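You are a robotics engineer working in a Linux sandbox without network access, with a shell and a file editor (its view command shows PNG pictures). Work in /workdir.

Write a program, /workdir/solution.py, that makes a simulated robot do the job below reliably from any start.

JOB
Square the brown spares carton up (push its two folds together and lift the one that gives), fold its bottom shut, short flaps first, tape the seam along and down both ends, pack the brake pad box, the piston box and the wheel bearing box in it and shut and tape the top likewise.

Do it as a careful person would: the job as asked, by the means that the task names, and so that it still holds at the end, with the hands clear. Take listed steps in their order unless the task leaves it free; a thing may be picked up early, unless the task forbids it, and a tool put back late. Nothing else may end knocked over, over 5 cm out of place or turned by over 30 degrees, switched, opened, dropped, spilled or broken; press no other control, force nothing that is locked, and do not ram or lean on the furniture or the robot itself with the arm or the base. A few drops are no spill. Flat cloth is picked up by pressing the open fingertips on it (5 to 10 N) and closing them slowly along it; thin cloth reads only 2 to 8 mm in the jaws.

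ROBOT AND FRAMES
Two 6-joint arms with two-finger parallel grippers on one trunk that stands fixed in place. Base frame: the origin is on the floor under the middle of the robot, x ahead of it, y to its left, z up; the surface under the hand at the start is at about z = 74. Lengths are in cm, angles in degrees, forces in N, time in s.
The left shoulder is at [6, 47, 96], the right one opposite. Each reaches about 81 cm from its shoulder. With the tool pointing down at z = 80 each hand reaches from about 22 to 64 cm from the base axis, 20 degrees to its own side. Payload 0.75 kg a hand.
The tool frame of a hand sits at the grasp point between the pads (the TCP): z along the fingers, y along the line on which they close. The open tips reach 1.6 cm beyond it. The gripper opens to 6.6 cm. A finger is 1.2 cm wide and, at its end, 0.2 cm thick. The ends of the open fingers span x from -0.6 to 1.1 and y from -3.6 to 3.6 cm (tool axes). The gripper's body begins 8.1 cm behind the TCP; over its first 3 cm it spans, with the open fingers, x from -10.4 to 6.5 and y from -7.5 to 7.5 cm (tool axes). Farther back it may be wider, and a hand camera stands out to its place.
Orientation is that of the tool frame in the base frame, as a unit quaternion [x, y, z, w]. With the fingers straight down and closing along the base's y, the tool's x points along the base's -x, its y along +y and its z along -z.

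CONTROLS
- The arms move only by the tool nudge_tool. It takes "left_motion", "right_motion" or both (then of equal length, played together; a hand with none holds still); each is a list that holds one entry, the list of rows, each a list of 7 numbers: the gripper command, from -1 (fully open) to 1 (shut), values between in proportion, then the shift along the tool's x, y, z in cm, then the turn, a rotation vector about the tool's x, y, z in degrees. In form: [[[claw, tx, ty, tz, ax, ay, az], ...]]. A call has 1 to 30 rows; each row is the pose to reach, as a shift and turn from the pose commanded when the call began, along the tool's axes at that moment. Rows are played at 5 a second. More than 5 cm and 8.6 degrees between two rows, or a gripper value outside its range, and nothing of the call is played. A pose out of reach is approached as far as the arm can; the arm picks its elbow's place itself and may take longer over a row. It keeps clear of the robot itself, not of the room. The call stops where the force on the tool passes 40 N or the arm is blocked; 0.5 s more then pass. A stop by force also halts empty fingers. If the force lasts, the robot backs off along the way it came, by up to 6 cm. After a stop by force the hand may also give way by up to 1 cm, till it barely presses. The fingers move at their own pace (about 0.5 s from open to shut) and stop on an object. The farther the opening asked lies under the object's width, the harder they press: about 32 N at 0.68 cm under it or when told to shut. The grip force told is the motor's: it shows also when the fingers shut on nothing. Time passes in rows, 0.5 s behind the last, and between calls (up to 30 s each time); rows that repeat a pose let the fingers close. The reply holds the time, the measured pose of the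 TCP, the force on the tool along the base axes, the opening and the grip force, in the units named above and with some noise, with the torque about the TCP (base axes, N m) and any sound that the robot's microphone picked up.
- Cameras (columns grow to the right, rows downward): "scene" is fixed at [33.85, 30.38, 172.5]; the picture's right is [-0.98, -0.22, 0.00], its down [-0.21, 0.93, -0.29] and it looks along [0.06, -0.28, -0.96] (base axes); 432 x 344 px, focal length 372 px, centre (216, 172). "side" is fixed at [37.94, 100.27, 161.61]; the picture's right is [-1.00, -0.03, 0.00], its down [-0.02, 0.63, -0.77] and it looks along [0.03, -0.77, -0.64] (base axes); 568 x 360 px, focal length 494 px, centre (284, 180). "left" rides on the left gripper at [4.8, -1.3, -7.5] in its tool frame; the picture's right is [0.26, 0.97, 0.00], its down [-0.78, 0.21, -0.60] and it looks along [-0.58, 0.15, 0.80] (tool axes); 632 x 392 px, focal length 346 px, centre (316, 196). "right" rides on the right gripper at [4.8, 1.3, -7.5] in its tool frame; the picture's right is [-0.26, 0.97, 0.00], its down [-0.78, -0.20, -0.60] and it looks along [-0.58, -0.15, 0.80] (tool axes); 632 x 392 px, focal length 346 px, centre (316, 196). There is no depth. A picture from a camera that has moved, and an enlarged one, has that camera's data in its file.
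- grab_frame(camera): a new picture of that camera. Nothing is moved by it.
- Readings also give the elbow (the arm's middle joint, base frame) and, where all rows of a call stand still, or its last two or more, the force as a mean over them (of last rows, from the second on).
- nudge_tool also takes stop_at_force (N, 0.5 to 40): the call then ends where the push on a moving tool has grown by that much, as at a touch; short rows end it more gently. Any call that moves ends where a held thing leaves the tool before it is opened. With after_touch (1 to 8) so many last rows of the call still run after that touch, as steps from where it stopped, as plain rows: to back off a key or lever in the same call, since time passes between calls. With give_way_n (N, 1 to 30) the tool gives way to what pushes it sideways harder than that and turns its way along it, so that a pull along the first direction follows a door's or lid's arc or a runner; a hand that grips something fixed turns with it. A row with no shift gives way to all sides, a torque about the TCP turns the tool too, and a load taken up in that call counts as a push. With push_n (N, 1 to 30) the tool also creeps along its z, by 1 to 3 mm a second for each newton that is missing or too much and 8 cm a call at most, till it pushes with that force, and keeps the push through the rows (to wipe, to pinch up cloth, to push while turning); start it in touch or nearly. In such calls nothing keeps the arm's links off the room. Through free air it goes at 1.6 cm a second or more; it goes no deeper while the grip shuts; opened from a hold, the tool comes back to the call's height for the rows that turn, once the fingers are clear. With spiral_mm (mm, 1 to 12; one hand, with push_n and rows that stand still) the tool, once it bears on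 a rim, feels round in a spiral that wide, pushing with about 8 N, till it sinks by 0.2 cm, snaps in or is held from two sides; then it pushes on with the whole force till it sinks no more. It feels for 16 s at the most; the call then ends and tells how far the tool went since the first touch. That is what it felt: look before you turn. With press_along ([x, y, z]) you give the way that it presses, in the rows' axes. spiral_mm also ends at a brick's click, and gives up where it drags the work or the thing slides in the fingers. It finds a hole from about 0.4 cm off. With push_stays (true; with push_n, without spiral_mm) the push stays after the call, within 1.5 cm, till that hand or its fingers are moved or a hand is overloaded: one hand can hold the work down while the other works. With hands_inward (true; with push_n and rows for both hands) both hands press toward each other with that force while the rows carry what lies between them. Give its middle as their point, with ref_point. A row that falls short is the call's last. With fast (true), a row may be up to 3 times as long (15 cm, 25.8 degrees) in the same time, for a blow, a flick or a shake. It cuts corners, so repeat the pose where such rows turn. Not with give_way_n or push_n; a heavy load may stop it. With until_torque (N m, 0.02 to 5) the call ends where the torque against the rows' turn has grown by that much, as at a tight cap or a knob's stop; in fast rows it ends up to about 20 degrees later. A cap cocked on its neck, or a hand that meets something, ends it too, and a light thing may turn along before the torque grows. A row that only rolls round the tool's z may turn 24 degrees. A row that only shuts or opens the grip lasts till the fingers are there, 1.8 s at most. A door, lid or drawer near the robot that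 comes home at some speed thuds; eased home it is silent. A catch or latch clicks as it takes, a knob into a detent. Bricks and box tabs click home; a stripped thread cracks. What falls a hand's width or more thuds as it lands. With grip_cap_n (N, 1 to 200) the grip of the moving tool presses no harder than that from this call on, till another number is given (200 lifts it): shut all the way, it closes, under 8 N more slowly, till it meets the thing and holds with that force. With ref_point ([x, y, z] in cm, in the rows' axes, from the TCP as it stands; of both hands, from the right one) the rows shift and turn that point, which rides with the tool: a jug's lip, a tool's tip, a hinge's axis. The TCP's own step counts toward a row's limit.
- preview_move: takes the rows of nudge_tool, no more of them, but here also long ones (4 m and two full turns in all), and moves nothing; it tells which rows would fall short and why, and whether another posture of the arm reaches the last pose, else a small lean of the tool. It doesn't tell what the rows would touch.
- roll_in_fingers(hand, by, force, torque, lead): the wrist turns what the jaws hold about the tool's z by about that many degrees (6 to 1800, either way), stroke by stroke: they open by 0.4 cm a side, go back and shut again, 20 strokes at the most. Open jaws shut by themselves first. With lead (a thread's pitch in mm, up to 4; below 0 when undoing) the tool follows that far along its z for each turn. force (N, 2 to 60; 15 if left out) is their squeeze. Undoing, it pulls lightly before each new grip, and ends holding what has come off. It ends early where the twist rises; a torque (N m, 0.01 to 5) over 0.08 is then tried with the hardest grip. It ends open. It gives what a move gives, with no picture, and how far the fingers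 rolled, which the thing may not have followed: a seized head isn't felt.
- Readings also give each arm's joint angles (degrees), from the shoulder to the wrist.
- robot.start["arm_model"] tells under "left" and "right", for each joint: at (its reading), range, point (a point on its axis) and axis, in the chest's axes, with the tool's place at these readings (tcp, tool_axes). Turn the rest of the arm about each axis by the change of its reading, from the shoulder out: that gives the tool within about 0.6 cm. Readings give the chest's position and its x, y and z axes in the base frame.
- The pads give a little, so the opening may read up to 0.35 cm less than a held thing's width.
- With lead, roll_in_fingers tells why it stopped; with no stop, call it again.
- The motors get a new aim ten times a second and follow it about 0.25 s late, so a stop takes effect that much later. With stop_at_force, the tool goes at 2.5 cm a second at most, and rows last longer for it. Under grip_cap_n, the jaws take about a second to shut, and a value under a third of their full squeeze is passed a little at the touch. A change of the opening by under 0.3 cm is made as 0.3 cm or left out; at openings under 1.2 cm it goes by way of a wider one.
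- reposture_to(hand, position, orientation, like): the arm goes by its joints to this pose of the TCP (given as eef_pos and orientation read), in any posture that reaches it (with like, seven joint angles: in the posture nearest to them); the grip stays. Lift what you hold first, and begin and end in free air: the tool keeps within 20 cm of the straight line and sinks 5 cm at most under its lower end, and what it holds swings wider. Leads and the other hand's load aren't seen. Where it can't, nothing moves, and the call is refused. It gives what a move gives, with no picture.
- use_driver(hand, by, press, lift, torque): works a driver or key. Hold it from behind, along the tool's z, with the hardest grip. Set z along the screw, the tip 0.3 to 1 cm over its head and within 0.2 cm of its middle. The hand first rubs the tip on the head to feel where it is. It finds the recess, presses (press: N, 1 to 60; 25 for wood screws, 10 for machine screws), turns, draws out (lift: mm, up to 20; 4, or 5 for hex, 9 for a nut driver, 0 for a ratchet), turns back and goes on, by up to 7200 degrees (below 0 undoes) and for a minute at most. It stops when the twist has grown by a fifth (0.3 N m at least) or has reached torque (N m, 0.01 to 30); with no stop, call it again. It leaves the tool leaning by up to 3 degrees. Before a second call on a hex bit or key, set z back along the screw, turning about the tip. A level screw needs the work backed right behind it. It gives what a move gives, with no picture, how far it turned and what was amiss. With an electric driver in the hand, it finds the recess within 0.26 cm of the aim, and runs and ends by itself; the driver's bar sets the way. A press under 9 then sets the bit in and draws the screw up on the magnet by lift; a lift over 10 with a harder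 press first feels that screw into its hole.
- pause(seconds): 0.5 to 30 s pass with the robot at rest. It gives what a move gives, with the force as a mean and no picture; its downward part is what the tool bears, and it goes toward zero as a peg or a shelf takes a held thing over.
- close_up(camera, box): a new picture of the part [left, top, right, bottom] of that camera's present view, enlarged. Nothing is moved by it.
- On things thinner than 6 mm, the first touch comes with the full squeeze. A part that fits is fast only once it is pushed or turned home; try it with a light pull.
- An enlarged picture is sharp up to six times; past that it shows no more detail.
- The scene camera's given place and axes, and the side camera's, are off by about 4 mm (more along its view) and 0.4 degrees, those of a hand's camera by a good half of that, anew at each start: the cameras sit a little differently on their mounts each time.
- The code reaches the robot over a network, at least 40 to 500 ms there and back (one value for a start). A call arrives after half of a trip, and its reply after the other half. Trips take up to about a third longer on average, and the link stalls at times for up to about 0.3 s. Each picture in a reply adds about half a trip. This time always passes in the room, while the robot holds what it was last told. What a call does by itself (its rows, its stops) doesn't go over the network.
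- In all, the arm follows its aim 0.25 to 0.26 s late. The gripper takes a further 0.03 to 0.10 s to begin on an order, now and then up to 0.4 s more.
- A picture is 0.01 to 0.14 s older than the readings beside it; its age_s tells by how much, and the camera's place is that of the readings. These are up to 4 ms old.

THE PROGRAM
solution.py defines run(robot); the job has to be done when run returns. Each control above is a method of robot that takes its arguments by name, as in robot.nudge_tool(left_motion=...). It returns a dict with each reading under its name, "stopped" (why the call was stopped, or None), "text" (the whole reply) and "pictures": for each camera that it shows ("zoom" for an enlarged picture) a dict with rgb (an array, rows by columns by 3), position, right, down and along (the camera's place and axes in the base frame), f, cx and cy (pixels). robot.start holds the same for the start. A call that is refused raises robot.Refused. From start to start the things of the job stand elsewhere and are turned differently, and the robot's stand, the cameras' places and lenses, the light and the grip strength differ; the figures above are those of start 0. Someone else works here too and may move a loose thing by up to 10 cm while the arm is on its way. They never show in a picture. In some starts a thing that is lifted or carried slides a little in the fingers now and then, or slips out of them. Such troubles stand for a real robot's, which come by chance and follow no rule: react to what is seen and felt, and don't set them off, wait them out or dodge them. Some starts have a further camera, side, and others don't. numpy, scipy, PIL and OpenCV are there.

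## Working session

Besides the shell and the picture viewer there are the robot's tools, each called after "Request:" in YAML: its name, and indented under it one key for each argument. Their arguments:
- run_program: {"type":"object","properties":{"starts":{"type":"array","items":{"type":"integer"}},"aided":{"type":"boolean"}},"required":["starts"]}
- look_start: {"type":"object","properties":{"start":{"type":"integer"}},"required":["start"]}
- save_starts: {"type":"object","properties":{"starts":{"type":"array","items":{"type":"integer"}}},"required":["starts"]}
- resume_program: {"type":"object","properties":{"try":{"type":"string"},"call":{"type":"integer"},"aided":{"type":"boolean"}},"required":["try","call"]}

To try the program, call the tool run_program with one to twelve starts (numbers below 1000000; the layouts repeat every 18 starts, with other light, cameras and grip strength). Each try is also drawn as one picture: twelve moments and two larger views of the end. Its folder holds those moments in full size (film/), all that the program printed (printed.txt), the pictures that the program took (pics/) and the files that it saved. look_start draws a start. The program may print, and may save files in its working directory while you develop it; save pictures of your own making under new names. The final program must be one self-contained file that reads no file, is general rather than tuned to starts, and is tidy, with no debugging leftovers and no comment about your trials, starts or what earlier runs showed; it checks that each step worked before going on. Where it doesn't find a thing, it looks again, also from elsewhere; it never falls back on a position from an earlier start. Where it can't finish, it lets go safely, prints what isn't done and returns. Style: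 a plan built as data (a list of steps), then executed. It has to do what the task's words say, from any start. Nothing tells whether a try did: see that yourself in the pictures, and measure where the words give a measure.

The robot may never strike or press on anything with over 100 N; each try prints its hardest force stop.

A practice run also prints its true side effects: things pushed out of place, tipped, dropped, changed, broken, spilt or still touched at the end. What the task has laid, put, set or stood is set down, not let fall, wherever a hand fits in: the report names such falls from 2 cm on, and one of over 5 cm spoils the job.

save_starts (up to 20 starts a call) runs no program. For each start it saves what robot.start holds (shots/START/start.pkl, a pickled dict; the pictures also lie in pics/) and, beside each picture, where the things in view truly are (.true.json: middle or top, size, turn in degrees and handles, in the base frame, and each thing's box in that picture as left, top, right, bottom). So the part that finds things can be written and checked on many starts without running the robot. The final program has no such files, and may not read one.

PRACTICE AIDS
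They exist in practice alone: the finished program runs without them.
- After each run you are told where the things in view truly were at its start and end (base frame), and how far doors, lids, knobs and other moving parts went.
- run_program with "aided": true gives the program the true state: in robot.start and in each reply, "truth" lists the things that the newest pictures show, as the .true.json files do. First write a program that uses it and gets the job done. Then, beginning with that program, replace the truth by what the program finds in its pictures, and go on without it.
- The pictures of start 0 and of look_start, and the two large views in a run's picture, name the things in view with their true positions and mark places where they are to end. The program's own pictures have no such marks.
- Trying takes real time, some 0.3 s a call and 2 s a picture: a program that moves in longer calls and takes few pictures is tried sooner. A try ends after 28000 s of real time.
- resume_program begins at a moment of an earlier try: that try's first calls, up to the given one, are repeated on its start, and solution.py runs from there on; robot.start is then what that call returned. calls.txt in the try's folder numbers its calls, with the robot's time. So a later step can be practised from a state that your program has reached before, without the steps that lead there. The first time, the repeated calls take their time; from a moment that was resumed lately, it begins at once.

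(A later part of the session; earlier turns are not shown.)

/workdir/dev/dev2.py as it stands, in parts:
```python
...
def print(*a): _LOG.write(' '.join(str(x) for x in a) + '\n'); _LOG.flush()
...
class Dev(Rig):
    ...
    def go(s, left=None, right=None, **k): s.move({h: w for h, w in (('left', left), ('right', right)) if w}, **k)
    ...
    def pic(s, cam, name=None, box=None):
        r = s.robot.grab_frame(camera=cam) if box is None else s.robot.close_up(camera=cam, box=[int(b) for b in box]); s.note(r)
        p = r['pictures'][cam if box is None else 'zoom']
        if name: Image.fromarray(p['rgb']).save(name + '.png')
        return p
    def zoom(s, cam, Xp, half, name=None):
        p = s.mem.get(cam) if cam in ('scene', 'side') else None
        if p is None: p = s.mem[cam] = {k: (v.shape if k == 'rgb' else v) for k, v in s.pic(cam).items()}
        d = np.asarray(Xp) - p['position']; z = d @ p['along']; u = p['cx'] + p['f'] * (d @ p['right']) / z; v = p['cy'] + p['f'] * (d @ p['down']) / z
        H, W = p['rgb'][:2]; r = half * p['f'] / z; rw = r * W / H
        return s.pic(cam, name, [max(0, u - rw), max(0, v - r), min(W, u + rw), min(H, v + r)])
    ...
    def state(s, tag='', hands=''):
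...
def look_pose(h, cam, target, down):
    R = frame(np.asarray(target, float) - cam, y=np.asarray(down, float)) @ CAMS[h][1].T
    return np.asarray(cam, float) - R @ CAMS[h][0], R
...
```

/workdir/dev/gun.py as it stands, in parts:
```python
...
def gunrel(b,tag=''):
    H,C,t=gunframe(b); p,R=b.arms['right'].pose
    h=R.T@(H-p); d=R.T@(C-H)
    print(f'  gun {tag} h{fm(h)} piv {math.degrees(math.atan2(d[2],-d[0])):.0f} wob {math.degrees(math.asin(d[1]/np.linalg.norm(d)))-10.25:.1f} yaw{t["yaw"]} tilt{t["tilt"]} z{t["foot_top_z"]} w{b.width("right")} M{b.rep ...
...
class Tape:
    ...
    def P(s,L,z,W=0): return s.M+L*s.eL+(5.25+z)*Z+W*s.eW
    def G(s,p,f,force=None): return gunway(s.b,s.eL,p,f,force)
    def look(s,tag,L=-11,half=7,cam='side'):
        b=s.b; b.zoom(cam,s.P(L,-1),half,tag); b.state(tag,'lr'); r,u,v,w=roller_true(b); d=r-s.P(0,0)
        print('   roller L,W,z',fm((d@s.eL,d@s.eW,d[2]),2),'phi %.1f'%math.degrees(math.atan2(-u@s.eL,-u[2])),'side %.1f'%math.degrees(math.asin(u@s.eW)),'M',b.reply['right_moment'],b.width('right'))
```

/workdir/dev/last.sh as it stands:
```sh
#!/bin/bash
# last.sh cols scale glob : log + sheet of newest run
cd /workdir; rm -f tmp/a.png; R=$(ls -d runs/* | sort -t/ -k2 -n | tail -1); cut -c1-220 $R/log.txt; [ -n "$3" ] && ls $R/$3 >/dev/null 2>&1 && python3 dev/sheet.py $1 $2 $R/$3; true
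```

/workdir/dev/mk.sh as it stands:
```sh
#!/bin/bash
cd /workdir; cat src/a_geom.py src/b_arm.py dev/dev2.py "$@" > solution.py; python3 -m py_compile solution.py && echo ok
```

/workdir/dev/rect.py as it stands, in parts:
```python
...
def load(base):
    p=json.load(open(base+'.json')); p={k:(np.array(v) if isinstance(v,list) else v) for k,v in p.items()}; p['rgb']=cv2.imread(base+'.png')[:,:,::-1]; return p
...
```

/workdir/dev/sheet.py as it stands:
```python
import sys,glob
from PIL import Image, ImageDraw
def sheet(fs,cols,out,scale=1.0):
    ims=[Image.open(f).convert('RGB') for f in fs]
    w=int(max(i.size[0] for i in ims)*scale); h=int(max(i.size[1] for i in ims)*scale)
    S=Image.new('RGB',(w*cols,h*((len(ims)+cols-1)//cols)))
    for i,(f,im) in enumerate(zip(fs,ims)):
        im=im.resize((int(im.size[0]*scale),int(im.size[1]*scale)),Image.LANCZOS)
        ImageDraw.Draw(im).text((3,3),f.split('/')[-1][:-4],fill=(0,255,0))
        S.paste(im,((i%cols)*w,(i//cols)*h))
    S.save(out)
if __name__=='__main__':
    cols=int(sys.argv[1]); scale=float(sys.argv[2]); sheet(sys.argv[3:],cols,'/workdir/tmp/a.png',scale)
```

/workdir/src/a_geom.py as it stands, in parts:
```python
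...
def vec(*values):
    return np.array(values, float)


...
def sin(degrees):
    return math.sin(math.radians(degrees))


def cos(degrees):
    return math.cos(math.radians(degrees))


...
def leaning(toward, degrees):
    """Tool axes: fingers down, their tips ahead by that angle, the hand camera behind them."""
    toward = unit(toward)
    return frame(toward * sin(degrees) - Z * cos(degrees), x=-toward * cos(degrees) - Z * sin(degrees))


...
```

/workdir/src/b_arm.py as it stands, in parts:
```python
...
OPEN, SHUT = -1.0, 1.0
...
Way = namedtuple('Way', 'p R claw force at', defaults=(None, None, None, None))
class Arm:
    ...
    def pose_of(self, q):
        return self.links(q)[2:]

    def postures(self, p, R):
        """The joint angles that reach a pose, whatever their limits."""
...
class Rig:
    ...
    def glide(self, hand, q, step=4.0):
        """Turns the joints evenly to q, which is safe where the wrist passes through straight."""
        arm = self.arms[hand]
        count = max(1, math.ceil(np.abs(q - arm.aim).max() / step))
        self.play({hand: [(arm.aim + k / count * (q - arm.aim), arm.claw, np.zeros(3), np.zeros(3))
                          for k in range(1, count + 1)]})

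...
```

View /workdir/tmp/a.png

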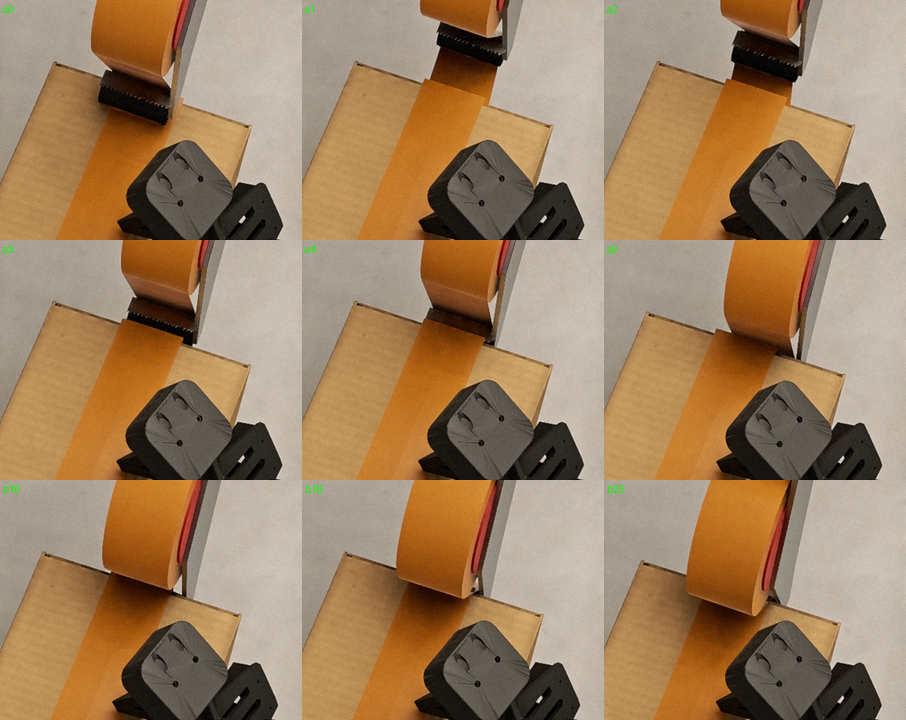

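View /workdir/runs/071_start0/film.png

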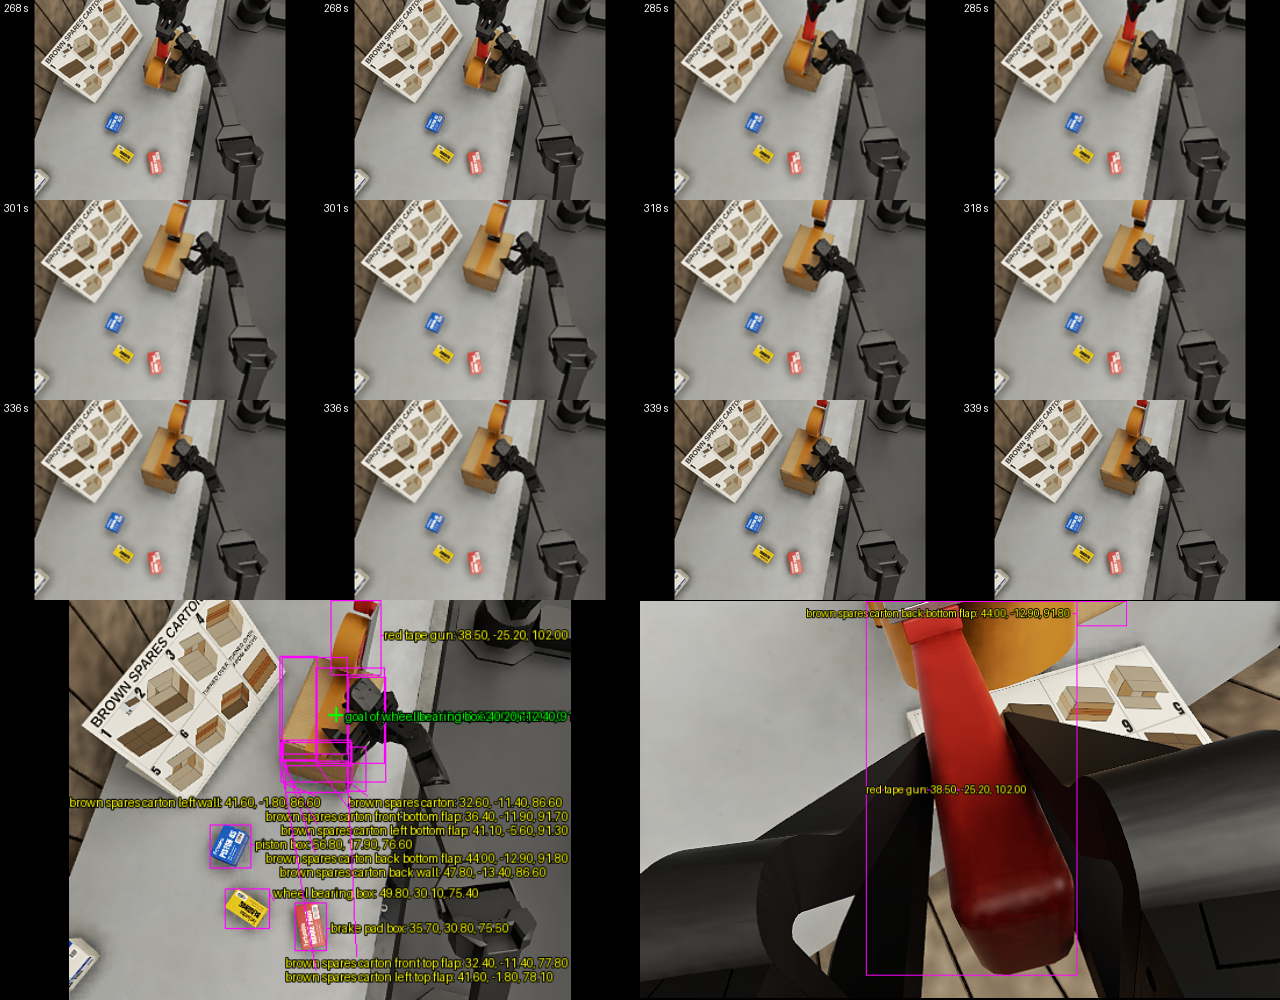

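```bash
cd /workdir && cat src/a_geom.py src/b_arm.py && cat dev/dev2.py dev/stand.py && tail -25 runs/071_start0/calls.txt | cut -c1-200
```

```text
import math
from collections import namedtuple

import cv2
import numpy as np
from scipy.spatial.transform import Rotation

# --------------------------------------------------------------------------- geometry
X, Y, Z = np.eye(3)


class Trouble(Exception):
    """A step could not be done."""


def vec(*values):
    return np.array(values, float)


def unit(v):
    return np.asarray(v, float) / np.linalg.norm(v)


def cross(a, b):
    return np.array([a[1] * b[2] - a[2] * b[1], a[2] * b[0] - a[0] * b[2], a[0] * b[1] - a[1] * b[0]])


def sin(degrees):
    return math.sin(math.radians(degrees))


def cos(degrees):
    return math.cos(math.radians(degrees))


def heading(v):
    return math.degrees(math.atan2(v[1], v[0]))


def wrap(degrees, period=360):
    return (degrees + period / 2) % period - period / 2


def turn(axis, degrees):
    return cv2.Rodrigues(unit(axis) * math.radians(degrees))[0]


def turn_by(vector):
    """Rotation matrix of a rotation vector in degrees."""
    return cv2.Rodrigues(np.radians(np.asarray(vector, float)))[0]


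def turn_of(R):
    """Rotation vector, in degrees, of a rotation matrix."""
    return np.degrees(Rotation.from_matrix(R).as_rotvec())


def about_y(degrees):
    c, s = cos(degrees), sin(degrees)
    return np.array([[c, 0, s], [0, 1, 0], [-s, 0, c]])


def about_z(degrees):
    c, s = cos(degrees), sin(degrees)
    return np.array([[c, -s, 0], [s, c, 0], [0, 0, 1]])


def frame(z, x=None, y=None):
    """Axes with the given z, and with x or y as near as can be to the given one."""
    z = unit(z)
    if x is None:
        x = cross(y, z)
    x = unit(x - z * (x @ z))
    return np.column_stack([x, cross(z, x), z])


def leaning(toward, degrees):
    """Tool axes: fingers down, their tips ahead by that angle, the hand camera behind them."""
    toward = unit(toward)
    return frame(toward * sin(degrees) - Z * cos(degrees), x=-toward * cos(degrees) - Z * sin(degrees))


DOWN = leaning(X, 0)

# --------------------------------------------------------------------------- arms
HANDS = ('left', 'right')
OPEN, SHUT = -1.0, 1.0
TIP = vec(0.5, 0, 1.7)                      # middle of the shut fingertips, in tool axes
LIMITS = vec((-175, 175), (-104, 70), (2, 178), (-175, 175), (-105, 126), (-175, 175))
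UPPER_ARM, FOREARM, WRIST = vec(6, 0, 30), 30.0, 20.0
SAG = vec(0, 0.16, 0.145, 0.7, 0.2, 0)      # degrees that each joint gives per N m of the arm's weight
GIVE = vec(0.9, 0.38, 0.29, 0.72, 0.45, 3)  # degrees that each joint gives per N m from outside
STICK = vec(0.16, 0.22, 0.43, 0.16, 0.22, 0.08)
STICK_PER_LOAD = vec(0, 0.085, 0, 0, 0, 0)

# A waypoint: the point `at` of the tool goes to p, with the tool's axes R, pressing there with `force`.
Way = namedtuple('Way', 'p R claw force at', defaults=(None, None, None, None))


class Arm:
    """Kinematics of one arm, and the commands that bring its soft joints to a true pose."""

    def __init__(self, name, shoulder):
        self.name, self.shoulder = name, shoulder
        self.side = 1 if name == 'left' else -1
        self.offset = np.zeros(6)           # true joint angles less the readings
        self.shift = np.zeros(3)            # true place of the shoulder less the given one
        self.mount = np.zeros(6)            # the hand camera's error on its mount: turn and shift
        self.lean = np.zeros(6)             # the side from which each joint's friction was taken up
        self.trim = np.zeros(6)
        self.force = np.zeros(3)
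        self.at = np.zeros(3)
        self.load = None                    # mass and middle, in tool axes, of what is held
        self.claw = OPEN
        self.read = self.aim = self.sent = None

    def links(self, q):
        """Joint axes, points on them, the TCP and the tool's axes."""
        s = -self.side
        waist = about_z(s * q[0])
        shoulder = self.shoulder + self.shift
        elbow = shoulder + waist @ about_y(q[1]) @ UPPER_ARM
        fore = waist @ about_y(q[1] + q[2])
        wrist = elbow + FOREARM * fore[:, 2]
        rolled = fore @ about_z(s * q[3])
        R = rolled @ about_y(q[4]) @ about_z(s * q[5])
        axes = np.array([s * Z, waist[:, 1], waist[:, 1], s * fore[:, 2], rolled[:, 1], s * R[:, 2]])
        points = np.array([shoulder, shoulder, elbow, wrist, wrist, wrist])
        return axes, points, wrist + WRIST * R[:, 2], R

    def pose_of(self, q):
        return self.links(q)[2:]

    def postures(self, p, R):
        """The joint angles that reach a pose, whatever their limits."""
        s = -self.side
        w = p - WRIST * R[:, 2] - self.shoulder - self.shift
        a, d = np.linalg.norm(UPPER_ARM), np.linalg.norm(w)
        if not 5 < d < a + FOREARM - 0.01:
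            return []
        crank = math.degrees(math.atan2(UPPER_ARM[0], UPPER_ARM[2]))
        bend = math.degrees(math.acos((d * d - a * a - FOREARM ** 2) / (2 * a * FOREARM)))
        rise = math.degrees(math.atan2(math.hypot(w[0], w[1]), w[2])
                            - math.acos((d * d + a * a - FOREARM ** 2) / (2 * a * d)))
        M = (about_z(heading(w)) @ about_y(rise + bend)).T @ R
        pitch = math.degrees(math.acos(min(1.0, max(-1.0, M[2, 2]))))
        return [vec(s * heading(w), rise - crank, bend + crank, s * heading(k * M[:, 2]), k * pitch,
                    s * heading((-k * M[2, 0], k * M[2, 1]))) for k in (1, -1)]

    def nearest(self, p, R, q):
        options = [q + wrap(other - q) for other in self.postures(p, R)]
        return min(options, key=lambda other: np.abs(other - q).sum()) if options else None

    def room(self, q):
        """Degrees left before the nearest joint limit."""
        q = q - self.offset
        return min(np.min(q - LIMITS[:, 0]), np.min(LIMITS[:, 1] - q))

    @property
    def joints(self):
        return self.read + self.offset

    @property
    def pose(self):
        return self.pose_of(self.joints)

    def point(self, at):
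        p, R = self.pose
        return p + R @ at

    def command_for(self, q, lean, force, at):
        """The pose to command so that the arm comes to rest at the true joint angles q."""
        axes, points, p, R = self.links(q)

        def torques(place, push):
            return np.einsum('ij,ij->i', axes, np.cross(place - points, push)) / 100

        elbow, wrist = points[2], points[3]
        weight = np.zeros(6)
        for joints, mass, middle in ((2, 0.8, 0.3 * self.shoulder + 0.7 * elbow), (3, 0.73, 0.4 * elbow + 0.6 * wrist),
                                     (5, 0.12, wrist + 4 * R[:, 2]), (6, 0.6, wrist + R @ vec(-1, 0, 9.5))):
            weight[:joints] += torques(middle, -9.81 * mass * Z)[:joints]
        outside = torques(p + R @ at, -force)
        if self.load:
            outside += torques(p + R @ self.load[1], -9.81 * self.load[0] * Z)
        stick = STICK + STICK_PER_LOAD * np.abs(weight + outside)
        p, R = self.pose_of(q - self.offset - SAG * weight - GIVE * outside + lean * stick + self.trim)
        return p - self.shift, R


class Rig:
    """Both arms: turns waypoints into calls and keeps the books on what was commanded."""

    def __init__(self, robot):
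        self.robot = robot
        self.arms = {hand: Arm(hand, vec(6, 47 * side, 96)) for hand, side in zip(HANDS, (1, -1))}
        self.take(robot.start)
        for arm in self.arms.values():
            self.resync(arm)

    def take(self, reply):
        self.reply = reply
        for hand, arm in self.arms.items():
            angles = reply[hand + '_joint angles']
            rough = vec(*angles[:2], *angles[3:])
            p, R = self.read_pose(hand)
            exact = arm.nearest(p + arm.shift, R, rough)
            arm.read = exact if exact is not None and np.abs(exact - rough).max() < 0.6 else rough
        return reply

    def read_pose(self, hand):
        return vec(*self.reply[hand + '_eef_pos']), Rotation.from_quat(self.reply[hand + '_orientation']).as_matrix()

    def resync(self, arm):
        arm.sent, arm.aim = self.read_pose(arm.name), arm.joints
        arm.trim, arm.lean, arm.force = np.zeros(6), np.zeros(6), np.zeros(3)

    def width(self, hand):
        return self.reply[hand + '_gripper_width']

    def rows_through(self, paths, speed, spin):
        """For each hand the rows (joints, claw, force, at) through its waypoints; the hands keep in step."""
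        rows = {hand: [] for hand in paths}
        now = {hand: (self.arms[hand].aim, self.arms[hand].claw, self.arms[hand].force, self.arms[hand].at)
               for hand in paths}
        for leg in range(max(map(len, paths.values()))):
            legs, count = {}, 1
            for hand, ways in paths.items():
                way = ways[leg] if leg < len(ways) else Way(None, force=now[hand][2], at=now[hand][3])
                at = np.zeros(3) if way.at is None else way.at
                p, R = self.arms[hand].pose_of(now[hand][0])
                start = p + R @ at
                shift = np.zeros(3) if way.p is None else way.p - start
                twist = np.zeros(3) if way.R is None else turn_of(way.R @ R.T)
                travel = np.linalg.norm(shift) + np.linalg.norm(at) * math.radians(np.linalg.norm(twist))
                count = max(count, math.ceil(travel / speed), math.ceil(np.linalg.norm(twist) / spin))
                legs[hand] = way, at, start, R, shift, twist
            for hand, (way, at, start, R, shift, twist) in legs.items():
                arm, (q, claw, force, _) = self.arms[hand], now[hand]
                claw = claw if way.claw is None else way.claw
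                goal = np.zeros(3) if way.force is None else way.force
                for k in np.arange(1, count + 1) / count:
                    axes = turn_by(k * twist) @ R
                    q = arm.nearest(start + k * shift - axes @ at, axes, q)
                    if q is None or arm.room(q) < 1.5:
                        raise Trouble(f'the {hand} arm cannot reach {np.round(start + k * shift)}')
                    rows[hand].append((q, claw, force + k * (goal - force), at))
                now[hand] = rows[hand][-1]
        return rows

    def move(self, paths, speed=3.0, spin=6.0, hold=0, **options):
        """Moves the hands through their waypoints, in cm and degrees a row."""
        rows = self.rows_through(paths, speed, spin)
        self.play({hand: steps + steps[-1:] * hold for hand, steps in rows.items()}, **options)

    def glide(self, hand, q, step=4.0):
        """Turns the joints evenly to q, which is safe where the wrist passes through straight."""
        arm = self.arms[hand]
        count = max(1, math.ceil(np.abs(q - arm.aim).max() / step))
        self.play({hand: [(arm.aim + k / count * (q - arm.aim), arm.claw, np.zeros(3), np.zeros(3))
                          for k in range(1, count + 1)]})

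    def play(self, rows, **options):
        poses = {}
        for hand, steps in rows.items():
            arm, poses[hand] = self.arms[hand], []
            for q, claw, force, at in steps:
                arm.lean = np.clip(arm.lean + (q - arm.aim) / 0.08, -1, 1)
                arm.aim, arm.claw, arm.force, arm.at = q, claw, force, at
                poses[hand].append((*arm.command_for(q, arm.lean, force, at), claw))
        self.send(poses, **options)

    def send(self, poses, **options):
        """Sends commanded poses, split where a step would be too long for one row."""
        steps, last = [], {hand: self.arms[hand].sent for hand in poses}
        for row in zip(*poses.values()):
            goal = dict(zip(poses, row))
            twist = {hand: turn_of(goal[hand][1] @ last[hand][1].T) for hand in goal}
            count = math.ceil(max(max(np.linalg.norm(goal[hand][0] - last[hand][0]) / 4.8,
                                      np.linalg.norm(twist[hand]) / 8.3, 0.1) for hand in goal))
            for k in np.arange(1, count + 1) / count:
                steps.append({hand: (last[hand][0] + k * (p - last[hand][0]), turn_by(k * twist[hand]) @ last[hand][1], claw)
                              for hand, (p, _, claw) in goal.items()})
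            last = goal
        for first in range(0, len(steps), 30):
            batch, motion = steps[first:first + 30], {}
            for hand in poses:
                p0, R0 = self.arms[hand].sent
                motion[hand + '_motion'] = [[[float(v) for v in (claw, *R0.T @ (p - p0), *turn_of(R0.T @ R))]
                                             for p, R, claw in (step[hand] for step in batch)]]
                self.arms[hand].sent = batch[-1][hand][:2]
            reply = self.take(self.robot.nudge_tool(**motion, **options))
            if reply['stopped'] or 'out of reach' in reply['text']:
                for hand in HANDS if reply['stopped'] else poses:
                    self.resync(self.arms[hand])
                raise Trouble(f"a move ended early: {reply['stopped'] or 'out of reach'}")

    def settle(self, *hands, within=0.15, tries=3):
        """Trims the commands of hands in free air until they stand where they were sent."""
        for _ in range(tries):
            rows = {}
            for hand in hands:
                arm = self.arms[hand]
                p, R = arm.pose_of(arm.aim)
                if np.linalg.norm(p + R @ arm.at - arm.point(arm.at)) > within:
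                    miss = arm.aim - arm.joints
                    onward = miss * arm.lean > 0
                    arm.trim = arm.trim + np.where(onward, 0.8, 0.5) * miss
                    arm.lean = np.where(np.abs(miss) > 0.1, np.sign(miss), arm.lean)
                    rows[hand] = [(arm.aim, arm.claw, arm.force, arm.at)]
            if not rows:
                return
            self.play(rows)

    def swing(self, hand, q):
        """Takes an arm by its joints to the true joint angles q."""
        arm = self.arms[hand]
        arm.trim, arm.force, arm.at = np.zeros(6), np.zeros(3), np.zeros(3)
        arm.lean = np.clip((q - arm.aim) / 0.08, -1, 1)
        p, R = arm.command_for(q, arm.lean, arm.force, arm.at)
        like = [float(v) for v in (*q[:2], 0, *q[2:])]
        reply = self.take(self.robot.reposture_to(hand=hand, position=p.tolist(), like=like,
                                                  orientation=Rotation.from_matrix(R).as_quat().tolist()))
        arm.sent, arm.aim = (p, R), q
        if reply['stopped'] or np.abs(arm.joints - q).max() > 8:
            self.resync(arm)
            raise Trouble(f'the {hand} arm did not reach its posture')

# ---------------------------------------------------------------- dev helpers
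import pickle, os, sys, time, traceback
from PIL import Image
np.set_printoptions(precision=2, suppress=True, linewidth=160)
_LOG = open('log.txt', 'w')
def print(*a): _LOG.write(' '.join(str(x) for x in a) + '\n'); _LOG.flush()
def fm(v, n=1): return '(' + ' '.join(f'{x:.{n}f}' for x in np.ravel(v)).replace('-0 ', '0 ') + ')'
FROM = None
OFF0 = {'left': vec(-0.71, -0.24, 0.40, 1.09, 1.81, -0.28), 'right': vec(-0.48, 0.08, -0.09, 3.37, 0.12, -1.55)}
COMMON0 = vec(0.65, -0.35, -0.1)
SHIFT0 = {'left': vec(0.07, 0.22, 0.05) + COMMON0, 'right': vec(-0.02, -0.25, -0.01) + COMMON0}
MOUNT0 = {'left': vec(-0.03, -0.02, -0.01, 0.09, 0.15, 0.09), 'right': vec(0.33, 0.10, 0.02, 0.30, -0.19, -0.50)}
CAMS = {'left': (vec(4.8, -1.3, -7.5), frame(vec(-0.58, 0.15, 0.80), x=vec(0.26, 0.97, 0))),
        'right': (vec(4.8, 1.3, -7.5), frame(vec(-0.58, -0.15, 0.80), x=vec(-0.26, 0.97, 0)))}
def _box(x0, x1, y0, y1, z0, z1, n=4):
    return np.array([(x, y, z) for x in np.linspace(x0, x1, n) for y in np.linspace(y0, y1, n + 2) for z in (z0, z1)])
BODY = np.vstack([_box(-2, 2, -7.5, 7.5, -7.2, -9.7), _box(-11.4, -4, -2.5, 2.5, -9, -13.3), _box(4.2, 6.2, -3, 3, -7, -9), _box(-3, 3, -3, 3, -12, -20), _box(-2.8, 2.8, -2.6, 2.6, -4.6, -7)])
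def boxdist(P, c, R, half):
    d = np.abs((P - c) @ R) - half
    return np.linalg.norm(np.maximum(d, 0), axis=1) + np.minimum(d.max(1), 0)
class Dev(Rig):
    def __init__(s, robot):
        s.truth = {}; s.hist = {}; s.mem = {}; s.ready = False; s.ignore = set()
        super().__init__(robot)
        if FROM:
            s.hist = pickle.load(open(f'/workdir/runs/{FROM}/state.pkl', 'rb')); t = robot.start['clock']
            k = min(s.hist, key=lambda x: abs(x - t)); arms, tr, s.mem = pickle.loads(s.hist[k]); s.truth = {**tr, **s.truth}
            for h in HANDS: s.arms[h].__dict__.update(arms[h])
            s.hist = {a: v for a, v in s.hist.items() if a <= k}; print('resumed', t, k); s.take(robot.start)
        else:
            for h in HANDS: s.arms[h].offset = OFF0[h].copy(); s.arms[h].shift = SHIFT0[h]; s.arms[h].mount = MOUNT0[h]; s.resync(s.arms[h])
        s.ready = True
    def note(s, r):
        for t in r.get('truth', []) or []: s.truth[t['name'].replace('brown spares carton', 'C')] = t
        ex = [f'{k}={r[k]}' for k in r if 'cx and cy' not in k and not k.startswith(('stops so', 'left_', 'right_', 'chest', 'left joints', 'right joints')) and k not in ('stopped', 'text', 'clock', 'truth', 'pictures', 'arm_model', 'taken')]
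        if ex: print('   >>', r.get('clock'), ex)
    def take(s, r):
        s.note(r); return super().take(r)
    def save(s):
        s.hist[s.reply['clock']] = pickle.dumps(({h: dict(a.__dict__) for h, a in s.arms.items()}, s.truth, s.mem)); pickle.dump(s.hist, open('state.pkl', 'wb'))
    def send(s, poses, **o):
        try: super().send(poses, **o)
        finally: s.save()
    def swing(s, h, q):
        super().swing(h, q); s.save()
    def play(s, rows, **o):
        for h, st in rows.items():
            worst = {}
            for q, *_ in st:
                p, R = s.arms[h].pose_of(q); P = p + BODY @ R.T; d = {'table': P[:, 2].min() - 74, 'robot': boxdist(P, vec(-3, 0, 63), np.eye(3), vec(20, 90, 20)).min()}
                for n, t in s.truth.items():
                    if n in s.ignore or 'size' not in t or 'centre' not in t or n == 'C': continue
                    c = vec(*t['centre']); Rt = about_z(t['yaw'])
                    if 'gun' in n:
                        d[n] = min(boxdist(P, c + Rt @ vec(2.6, 1.25, 0), Rt, vec(4.5, 4.5, 2.9)).min(), boxdist(P, c + Rt @ vec(-9.4, -1.7, 0), Rt, vec(6, 1, 1.6)).min(), boxdist(P, c + Rt @ vec(12, -4, 0), Rt, vec(3.4, 2.3, 2.9)).min())
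                    elif n == 'leaflet':
                        Rl = Rt @ turn(X, -28 if (Rt @ Y)[0] > 0 else 28); d[n] = boxdist(P, c - 2.7 * Rt[:, 1] * np.sign(Rt[0, 1]), Rl, vec(21, 0.2, 15)).min()
                    else: d[n] = boxdist(P, c, Rt, vec(*t['size']) / 2).min()
                for n, v in d.items(): worst[n] = min(worst.get(n, 99), v)
            bad = {n: round(v, 1) for n, v in worst.items() if v < 0.2}
            if bad:
                print('COLLISION', h, bad)
                if min(bad.values()) < -0.1: raise Trouble('collision')
        super().play(rows, **o)
    def go(s, left=None, right=None, **k): s.move({h: w for h, w in (('left', left), ('right', right)) if w}, **k)
    def jump(s, h, p, R, at=None, flip=None):
        a = s.arms[h]; p = np.asarray(p, float) - (0 if at is None else R @ at)
        c = [q for q in a.postures(p, R) if a.room(q) > 2 and (flip is None or (q[4] < 0) == flip)]
        if not c: raise Trouble(f'no ik {h} {fm(p)} {a.postures(p, R)}')
        s.swing(h, min(c, key=lambda q: np.abs(q - a.aim).sum()))
    def ik(s, h, p, R, at=None):
        a = s.arms[h]; p = np.asarray(p, float) - (0 if at is None else R @ at)
        c = [q for q in a.postures(p, R) if a.room(q) > 2]
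        if not c: raise Trouble(f'no ik {h} {fm(p)} {a.postures(p, R)}')
        return min(c, key=lambda q: np.abs(q - a.aim).sum())
    def pic(s, cam, name=None, box=None):
        r = s.robot.grab_frame(camera=cam) if box is None else s.robot.close_up(camera=cam, box=[int(b) for b in box]); s.note(r)
        p = r['pictures'][cam if box is None else 'zoom']
        if name: Image.fromarray(p['rgb']).save(name + '.png')
        return p
    def zoom(s, cam, Xp, half, name=None):
        p = s.mem.get(cam) if cam in ('scene', 'side') else None
        if p is None: p = s.mem[cam] = {k: (v.shape if k == 'rgb' else v) for k, v in s.pic(cam).items()}
        d = np.asarray(Xp) - p['position']; z = d @ p['along']; u = p['cx'] + p['f'] * (d @ p['right']) / z; v = p['cy'] + p['f'] * (d @ p['down']) / z
        H, W = p['rgb'][:2]; r = half * p['f'] / z; rw = r * W / H
        return s.pic(cam, name, [max(0, u - rw), max(0, v - r), min(W, u + rw), min(H, v + r)])
    def snap(s, name, Xp=(42, 0, 82), half=25):
        s.zoom('scene', Xp, half, name + 'a'); s.zoom('side', Xp, half, name + 'b')
    def state(s, tag='', hands=''):
        T = s.truth; o = f'[{s.reply["clock"]:.1f}] {tag} '
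        if 'C' in T: o += f"C{fm(T['C']['centre'])} y{T['C']['yaw']:.0f} t{T['C']['tilt']} "
        o += 'W' + fm([T['C ' + k]['now'] for k in ('left wall', 'right wall') if 'C ' + k in T][:1], 1)
        for e in ('bottom', 'top'):
            o += ' ' + e[0] + fm([T.get(f'C {k} {e} flap', {'now': np.nan})['now'] for k in ('left', 'right', 'front', 'back')], 0)
        for h in hands:
            h = {'l': 'left', 'r': 'right'}[h]; a = s.arms[h]; p, R = a.pose_of(a.aim); m = a.point(a.at)
            o += f" |{h[0]}{fm(m)} e{fm(m - p - R @ a.at)} F{fm(s.reply.get(h + '_mean force', s.reply[h + '_contact_force']), 0)}"
        print(o.replace('-0)', '0)'))
    def cframe(s):
        T = s.truth['C']; c = vec(*T['centre']); c[2] = 74; eL = about_z(T['yaw'])[:, 0]
        return c, eL, cross(Z, eL)
def look_pose(h, cam, target, down):
    R = frame(np.asarray(target, float) - cam, y=np.asarray(down, float)) @ CAMS[h][1].T
    return np.asarray(cam, float) - R @ CAMS[h][0], R
def run(robot):
    try: main(Dev(robot))
    except Trouble as e: print('TROUBLE', e, traceback.format_exc().split('in main')[0][-12:])
LEAD=vec(0,0,1.7); TRAIL=vec(1,0,1.7); S={'left':1,'right':-1}
def sframe(b):
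    T=b.truth; f=vec(*T['C']['centre']); eL=about_z(T['C']['yaw'])[:,0]
    if eL[1]>0: eL=-eL
    eW=cross(Z,eL); k=vec(*T['C back wall']['centre']) if 'centre' in T['C back wall'] else None
    s=1 if (k-f)@eW>0 else -1; w=T['C left wall']['now']
    M=f+s*7.68*eW+7.5*cos(w)*eL; return M,eL,eW
def both(b,ws,**k): b.go(left=[w['left'] for w in ws],right=[w['right'] for w in ws],**k)
def glide2(b,w,step=5):
    q={h:b.ik(h,w[h].p,w[h].R,w[h].at) for h in w}; n=max(1,math.ceil(max(np.abs(q[h]-b.arms[h].aim).max() for h in q)/step))
    print('glide',{h:fm(q[h],0) for h in q})
    b.play({h:[(b.arms[h].aim+k/n*(q[h]-b.arms[h].aim),b.arms[h].claw if w[h].claw is None else w[h].claw,np.zeros(3),np.zeros(3)) for k in range(1,n+1)] for h in q})
def qways(M,eL,eW,th,f=0,off=0,al=0,gap=6.6,r=3.5,d=4.3,lam=55,side=1):
    o={}
    for h,s in S.items():
        i=s*eL; w=side*eW; n=-i*cos(th)+Z*sin(th); a=i*sin(th)+Z*cos(th)
        R0=leaning(i,lam); sg=np.sign(R0[:,1]@w); R=R0@about_z(sg*al)
        o[h]=Way(M-10.67*i+4.7*Z+(7.68-d)*w+r*a+(0.3+off)*n,R,1-gap/3.3,force=-f*n,at=vec(0.6,-sg*(gap/2+0.1),1.7))
    return o
def pways(M,eL,roll,gap,f,claw=0.0):
    return {h:Way(M-s*(10.9+gap)*eL,turn(-eL,roll)@leaning(s*eL,86),claw,force=s*f*eL,at=TIP) for h,s in S.items()}
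def up(w,z): return w._replace(p=w.p+z*Z)
def flapat(M,eL,eW,side,L,r,th,off=0):
    i=-side*eW; n=-i*cos(th)+Z*sin(th); a=i*sin(th)+Z*cos(th)
    return M-7.68*i+5.05*Z+L*eL+r*a+(0.25+off)*n,n
def holdR(eL,eW,lean=63,beta=22): return leaning(eL*sin(beta)+eW*cos(beta),lean)@about_z(180)
def pickgun(b):
    b.go(right=[Way(vec(35,-40,100),leaning(Y,30))]); a=b.arms['right']
    ik=lambda p,R: [q for q in a.postures(p,R) if abs(q[3])<100][0]
    b.glide('right',ik(vec(32,-55,99),leaning(X,30)),5); b.pic('right')
    H,C,t=gunframe(b); g=H+vec(0.3,0,0.2); R=leaning(X,52); b.ignore.add('red tape gun')
    b.glide('right',ik(g+5*Z,R))
    b.go(right=[Way(g,R,-0.5)],speed=1.5); b.go(right=[Way(g,R,SHUT)],hold=4); b.mem['grasp']=g
    for k,(dz,l) in enumerate([(8,45),(16,36),(23,34),(30,34)]):
        b.glide('right',ik(g+dz*Z+dz/6*X,leaning(X,l)),3)
    b.zoom('side',g+vec(8,0,15),20); gunrel(b,'up'); gunmodel(b)
151 292.6 s close_up
152 296.2 s nudge_tool
153 296.6 s close_up
154 301.2 s nudge_tool
155 301.6 s close_up
156 305.5 s nudge_tool
157 305.9 s close_up
158 309.6 s nudge_tool
159 310.0 s close_up
160 313.8 s nudge_tool
161 314.2 s close_up
162 317.8 s nudge_tool
163 318.2 s close_up
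164 321.8 s nudge_tool
165 322.2 s close_up
166 326.4 s nudge_tool
167 326.8 s close_up
168 330.2 s nudge_tool
169 330.6 s close_up
170 333.0 s nudge_tool
171 333.4 s close_up
172 335.6 s nudge_tool
173 335.9 s close_up
174 337.9 s nudge_tool
175 338.3 s close_up
```

```bash
cd /workdir
cat >> dev/stand.py <<'EOF'
def putgun(b,H0):
    a=b.arms['right']; b.ignore.add('red tape gun')
    ik=lambda p,R: [q for q in a.postures(p,R) if abs(q[3])<100][0]
    def at(al,dz=0): return vec(H0[0]+24.75*(1-cos(al))+2.9*sin(al),H0[1],74+24.75*sin(al)+2.9*cos(al)+dz)
    b.glide('right',ik(at(62,5),leaning(X,34)),3); b.zoom('side',H0+vec(8,0,15),20,'p0'); gunrel(b,'over')
    b.glide('right',ik(at(62,0),leaning(X,34)),2); a.load=(0.2,vec(0,0,0))
    for al,l in [(50,38),(38,42),(26,46),(14,50),(5,52),(0,52)]:
        b.glide('right',ik(at(al,0.2),leaning(X,l)),2)
        if al in (38,0): b.zoom('side',H0+vec(8,0,10),20,f'p{90-al}'); gunrel(b,f'al{al}')
    a.load=None; p,R=a.pose_of(a.aim)
    b.go(right=[Way(p,R,-0.5)],hold=3); b.glide('right',ik(p+12*Z,leaning(X,40)),3); b.zoom('side',H0+vec(8,0,10),20,'p99'); gunrel(b,'down')
EOF
cat > dev/e46.py <<'EOF'
FROM='071_start0'
def main(b):
    T=Tape(b); P,G,eL,eW=T.P,T.G,T.eL,T.eW; W=-0.2
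    b.go(right=[G(P(14,-5,W),25)],speed=0.8); T.look('c0',10,9,'scene')
    b.go(right=[G(P(18,4,W),15)],speed=1.5); T.look('c1',10,12,'scene')
    l=b.arms['left']; p,R=l.pose_of(l.aim)
    b.go(left=[Way(p,R),Way(p+6*Z,R),Way(p+10*Z+15*Y,R)],speed=1.5)
    putgun(b,vec(35,-45.2,76.9))
    a=b.arms['right']; p,R=look_pose('right',P(28,6),P(11,-3),-Z); a.claw=OPEN
    b.glide('right',b.ik('right',p,R)); b.pic('right','r0'); b.state('end'); b.zoom('side',P(-11,-3),10,'r1'); b.zoom('scene',P(0,0),14,'r2')
EOF
dev/mk.sh dev/gun.py dev/stand.py dev/e46.py
```

```text
ok
```

Request:
resume_program:
  try: "071_start0"
  call: 174
  aided: true

```text
start 0: the program ran to its end; ended at 399 s after 25 calls; force stops 0; side effects: none; picture: runs/072_start0/film.png
truly, at the start (base frame, cm): brown spares carton middle [44.7, -6.8, 74.2], turned -95.0 degrees; brake pad box middle [35.7, 30.8, 75.5], turned -66.0 degrees; brown spares carton inside top [40.2, -6.5, 81.8], turned -95.0 degrees; piston box middle [56.8, 17.9, 76.6], turned -100.0 degrees; wheel bearing box middle [49.8, 30.1, 75.4], turned -20.0 degrees; brown spares carton left bottom flap middle [36.5, -3.1, 74.8], turned to 0.0 degrees (shut 90.0, open 0.0); brown spares carton front bottom flap middle [35.8, -6.1, 74.2], turned to 0.0 degrees (shut 90.0, open 0.0); brown spares carton left wall middle [44.9, -3.8, 74.8], turned to 2.0 degrees (shut 90.0, open 0.0); brown spares carton back bottom flap middle [34.5, -21.0, 75.1], turned to 0.0 degrees (shut 90.0, open 0.0); brown spares carton back wall middle [43.3, -21.8, 75.1], turned to 178.0 degrees (shut 90.0, open 0.0); brown spares carton left top flap middle [53.4, -4.6, 74.8], turned to 0.0 degrees (shut 90.0, open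 0.0); brown spares carton front top flap middle [53.5, -7.6, 74.2], turned to 0.0 degrees (shut 90.0, open 0.0); brown spares carton back top flap middle [52.2, -22.6, 75.1], turned to 0.0 degrees (shut 90.0, open 0.0); leaflet middle [71.5, -12.5, 87.3], turned -109.0 degrees
truly, at the end (base frame, cm): brown spares carton middle [32.4, -11.4, 86.6], turned -98.0 degrees; brake pad box middle [35.7, 30.8, 75.5], turned -66.0 degrees; brown spares carton inside top [40.0, -12.4, 91.1], turned -98.0 degrees; piston box middle [56.8, 17.9, 76.6], turned -100.0 degrees; wheel bearing box middle [49.8, 30.1, 75.4], turned -20.0 degrees; brown spares carton right wall middle [38.6, -23.0, 86.6], turned to 90.0 degrees (shut 90.0, open 0.0); brown spares carton right bottom flap middle [39.1, -19.2, 91.3], turned to 89.7 degrees (shut 90.0, open 0.0); brown spares carton left bottom flap middle [40.9, -5.6, 91.3], turned to 89.7 degrees (shut 90.0, open 0.0); brown spares carton right top flap middle [38.6, -23.0, 78.2], turned to -0.0 degrees (shut 90.0, open 0.0); brown spares carton left wall middle [41.4, -1.8, 86.6], turned to 90.0 degrees (shut 90.0, open 0.0); brown spares carton front bottom flap middle [36.1, -11.9, 91.7], turned to 89.7 degrees (shut 90.0, open 0.0); brown spares carton back bottom flap middle [43.8, -12.9, 91.8], turned to 89.2 degrees (shut 90.0, open 0.0); red tape gun middle [45.1, -41.2, 76.9], turned -19.0 degrees; brown spares carton back wall middle [47.6, -13.4, 86.6], turned to 90.0 degrees (shut 90.0, open 0.0); brown spares carton front top flap middle [32.3, -11.4, 77.8], turned to -1.2 degrees (shut 90.0, open 0.0); brown spares carton left top flap middle [41.4, -1.8, 78.2], turned to 0.0 degrees (shut 90.0, open 0.0)
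truly, parts that move: brown spares carton left bottom flap turns from 90 (shut) to 0 (open) degrees: 0 at the start, 0 to 89.7 on the way, 89.7 at the end; brown spares carton front bottom flap turns from 90 (shut) to 0 (open) degrees: 0 at the start, 0 to 89.7 on the way, 89.7 at the end; brown spares carton left wall turns from 90 (shut) to 0 (open) degrees: 2 at the start, 2 to 90 on the way, 90 at the end; brown spares carton back bottom flap turns from 90 (shut) to 0 (open) degrees: 0 at the start, 0 to 89.2 on the way, 89.2 at the end; brown spares carton back wall turns from 90 (shut) to 0 (open) degrees: 178 at the start, 90 to 178 on the way, 90 at the end; brown spares carton left top flap turns from 90 (shut) to 0 (open) degrees: 0 at the start, 0 to 0 on the way, 0 at the end; brown spares carton front top flap turns from 90 (shut) to 0 (open) degrees: 0 at the start, -2.9 to 0 on the way, -1.2 at the end; brown spares carton back top flap turns from 90 (shut) to 0 (open) degrees: 0 at the start, 0 to 3.4 on the way, 1.7 at the end
```

```bash
cd /workdir && dev/last.sh 3 0.7 '[cpr][0-9]*.png'
```

```text
resumed 337.9 337.9
[340.6] c0 C(32.5 -11.4 86.6) y-98 t90 W(90.0) b(90 90 90 89) t(0 0 -2 3) |l(39.9 -9.9 91.7) e(0.4 0.2 -0.2) F(-1 2 22) |r(38.1 -26.6 86.9) e(0.0 -0.3 0.0) F(5 2 -2)
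   roller L,W,z (16.02 -0.77 -6.11) phi 19.6 side -1.6 M [-0.3, -0.12, -0.06] 2.26
[344.1] c1 C(32.5 -11.4 86.6) y-98 t90 W(90.0) b(90 90 90 89) t(0 0 -2 3) |l(39.9 -9.9 91.7) e(0.4 0.2 -0.2) F(0 3 23) |r(37.5 -30.2 95.9) e(0.0 0.1 0.1) F(-4 -2 -8)
   roller L,W,z (20.00 -0.78 3.25) phi 10.1 side -1.6 M [-0.11, -0.1, 0.03] 2.26
  gun over h(0.4 -0.1 1.3) piv 107 wob -1.0 yaw-3.0 tilt73 z[76.8, 108.0] w2.18 M[-0.05, 0.31, -0.02]
  gun al38 h(0.1 0.0 0.8) piv 81 wob -1.9 yaw-2.0 tilt39 z[73.3, 97.4] w2.18 M[-0.45, -0.18, -0.18]
  gun al0 h(-0.1 0.2 0.5) piv 53 wob -1.4 yaw-1.0 tilt0 z[73.9, 79.9] w2.18 M[-0.1, -0.11, -0.12]
  gun down h(7.1 5.3 9.7) piv 40 wob -18.9 yaw-19.0 tilt0 z[74.0, 79.8] w4.95 M[0.05, -0.05, 0.1]
[396.4] end C(32.4 -11.4 86.6) y-98 t90 W(90.0) b(90 90 90 89) t(0 0 -1 2)
```

View /workdir/tmp/a.png

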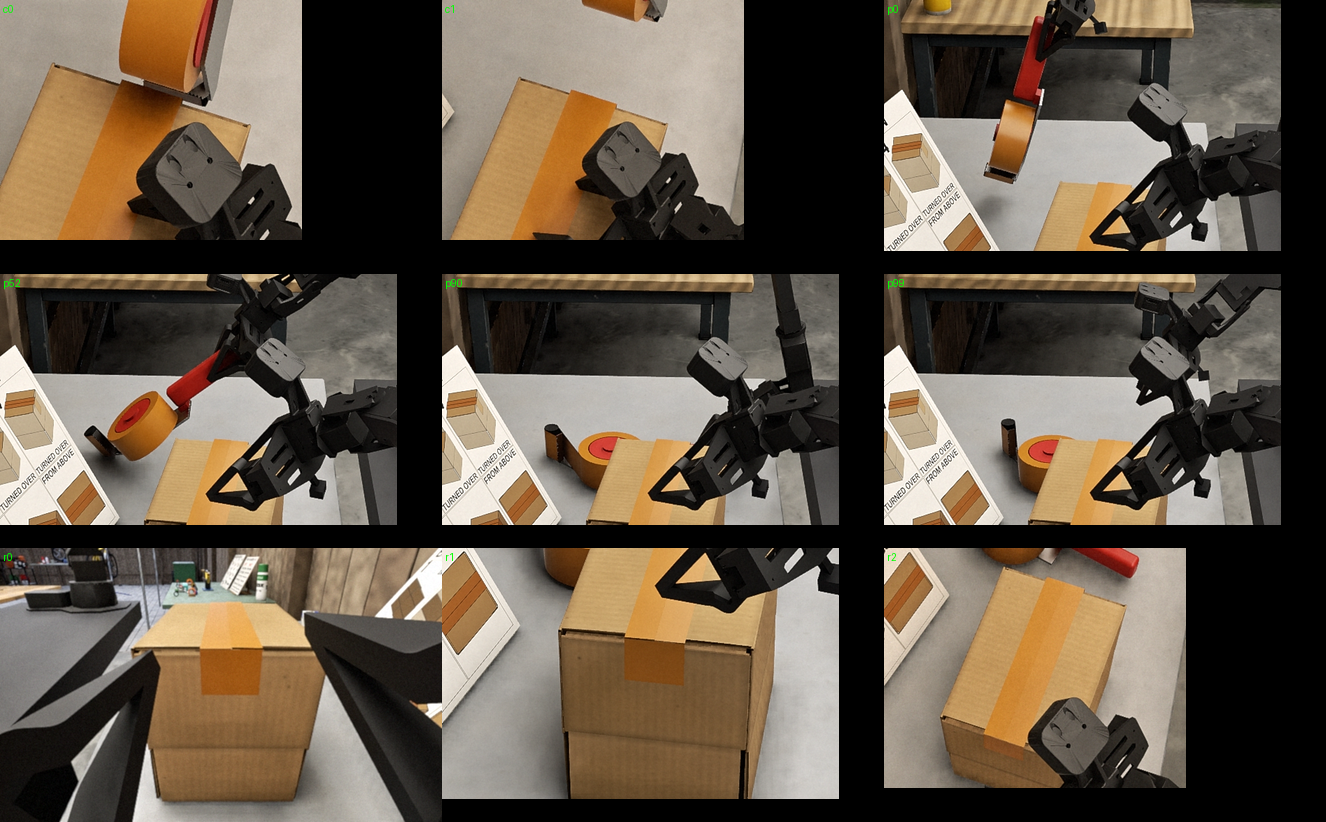

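```bash
cd /workdir
python3 - <<'EOF'
import json,glob
for s in range(18):
    T={}
    for f in glob.glob(f'shots/{s}/pics/*.true.json'):
        d=json.load(open(f))
        for t in (d if isinstance(d,list) else d.get('things',[])): T[t['name']]=t
    def g(n):
        for k,t in T.items():
            if k==n: 
                c=t.get('centre') or t.get('top'); return f"({c[0]:3.0f},{c[1]:4.0f},{t.get('yaw',0):4.0f})"
        return '(      -      )'
    print(f'{s:2d}','C',g('brown spares carton'),'br',g('brake pad box'),'pi',g('piston box'),'be',g('wheel bearing box'),'gun',g('red tape gun'),'leaf',g('leaflet'),[k for k in T if not any(w in k for w in ('carton','brake','piston','bearing','gun','leaflet'))])
EOF
ls cal dev | tr '\n' ' '; wc -l cal/*.py
```

```text
 0 C ( 45,  -7, -95) br ( 36,  31, -66) pi ( 57,  18,-100) be ( 50,  30, -20) gun (      -      ) leaf ( 72, -12,-109) []
 1 C ( 45,  -5, -83) br ( 34,  24, 130) pi ( 46,  15,-125) be ( 60,  17,-154) gun (      -      ) leaf (      -      ) []
 2 C (      -      ) br ( 52,   9,-140) pi ( 36,  22, -92) be ( 57,  26, -11) gun (      -      ) leaf (      -      ) []
 3 C ( 39, -11, -85) br ( 31,   6,-100) pi ( 52,  17,   5) be ( 52,   5,  -7) gun (      -      ) leaf (      -      ) []
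 4 C ( 40,  -7, -85) br ( 35,  12,  23) pi ( 51,  13,   3) be ( 62,   8, 135) gun (      -      ) leaf (      -      ) []
 5 C ( 38, -11, -77) br ( 32,   8,  80) pi ( 42,  27,  59) be ( 55,  10,-143) gun (      -      ) leaf (      -      ) []
 6 C ( 39, -25, -87) br ( 33,   3, 171) pi ( 45,   1, -82) be ( 55,  -2, -18) gun ( 49, -64,   0) leaf (      -      ) []
 7 C ( 48, -10,-103) br ( 38,   9, 137) pi ( 56,  10,-161) be ( 60,  23,-140) gun (      -      ) leaf (      -      ) []
 8 C ( 50, -11,-123) br ( 58,   7, -30) pi ( 35,  24,  68) be ( 37,  10,-108) gun ( 44, -54,   0) leaf ( 75, -29, -98) []
 9 C ( 40, -13, -70) br ( 30,   6,  48) pi ( 57,  -0,  83) be ( 44,   7,-151) gun (      -      ) leaf (      -      ) []
10 C (      -      ) br ( 47,   5,  10) pi ( 34,  -2, -34) be ( 60,  -8, -89) gun (      -      ) leaf (      -      ) []
11 C ( 45, -16, -74) br ( 33,   8,  34) pi ( 50,  12, -77) be ( 42,  27,-138) gun (      -      ) leaf (      -      ) []
12 C ( 50,  -2, -90) br ( 41,  14,-152) pi ( 37,  26, -82) be ( 64,  28,  21) gun (      -      ) leaf (      -      ) []
13 C ( 49, -19, -81) br ( 38,   1, 109) pi ( 40,  18, -13) be ( 50,   1, 126) gun (      -      ) leaf (      -      ) []
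14 C ( 38, -17,-108) br ( 54,  16, -66) pi ( 35,   5, 135) be ( 52,   4, 164) gun ( 44, -54,   0) leaf (      -      ) []
15 C ( 33, -14, -94) br ( 42,   6,  36) pi ( 32,  16, 107) be ( 55,  14, 169) gun (      -      ) leaf (      -      ) []
16 C ( 40, -11, -71) br ( 48,  10, -47) pi ( 51,  29,-120) be ( 32,  26,  34) gun (      -      ) leaf (      -      ) []
17 C ( 46, -11, -84) br ( 30,   4, 178) pi ( 33,  24,-157) be ( 46,   8, 114) gun (      -      ) leaf (      -      ) []
cal: 024_start0.pkl an.py ba.py canon.png chk.py env.py fit.py fit2.py trk.py trk2.py trk3.py  dev: dev2.py e01.py e02.py e03.py e04.py e05.py e06.py e07.py e08.py e09.py e10.py e11.py e12.py e13.py e14.py e15.py e16.py e17.py e18.py e19.py e20.py e21.py e22.py e23.py e24.py e25.py e26.py e27.py e28.py e29.py e30.py e31.py e32.py e33.py e34.py e35.py e36.py e37.py e38.py e39.py e40.py e41.py e42.py e43.py e44.py e45.py e46.py gun.py last.sh lib.py mk.sh off.py rect.py sheet.py stand.py     6 cal/an.py
   58 cal/ba.py
   22 cal/chk.py
    7 cal/env.py
   54 cal/fit.py
   19 cal/fit2.py
   16 cal/trk.py
   12 cal/trk2.py
   21 cal/trk3.py
  215 total
```

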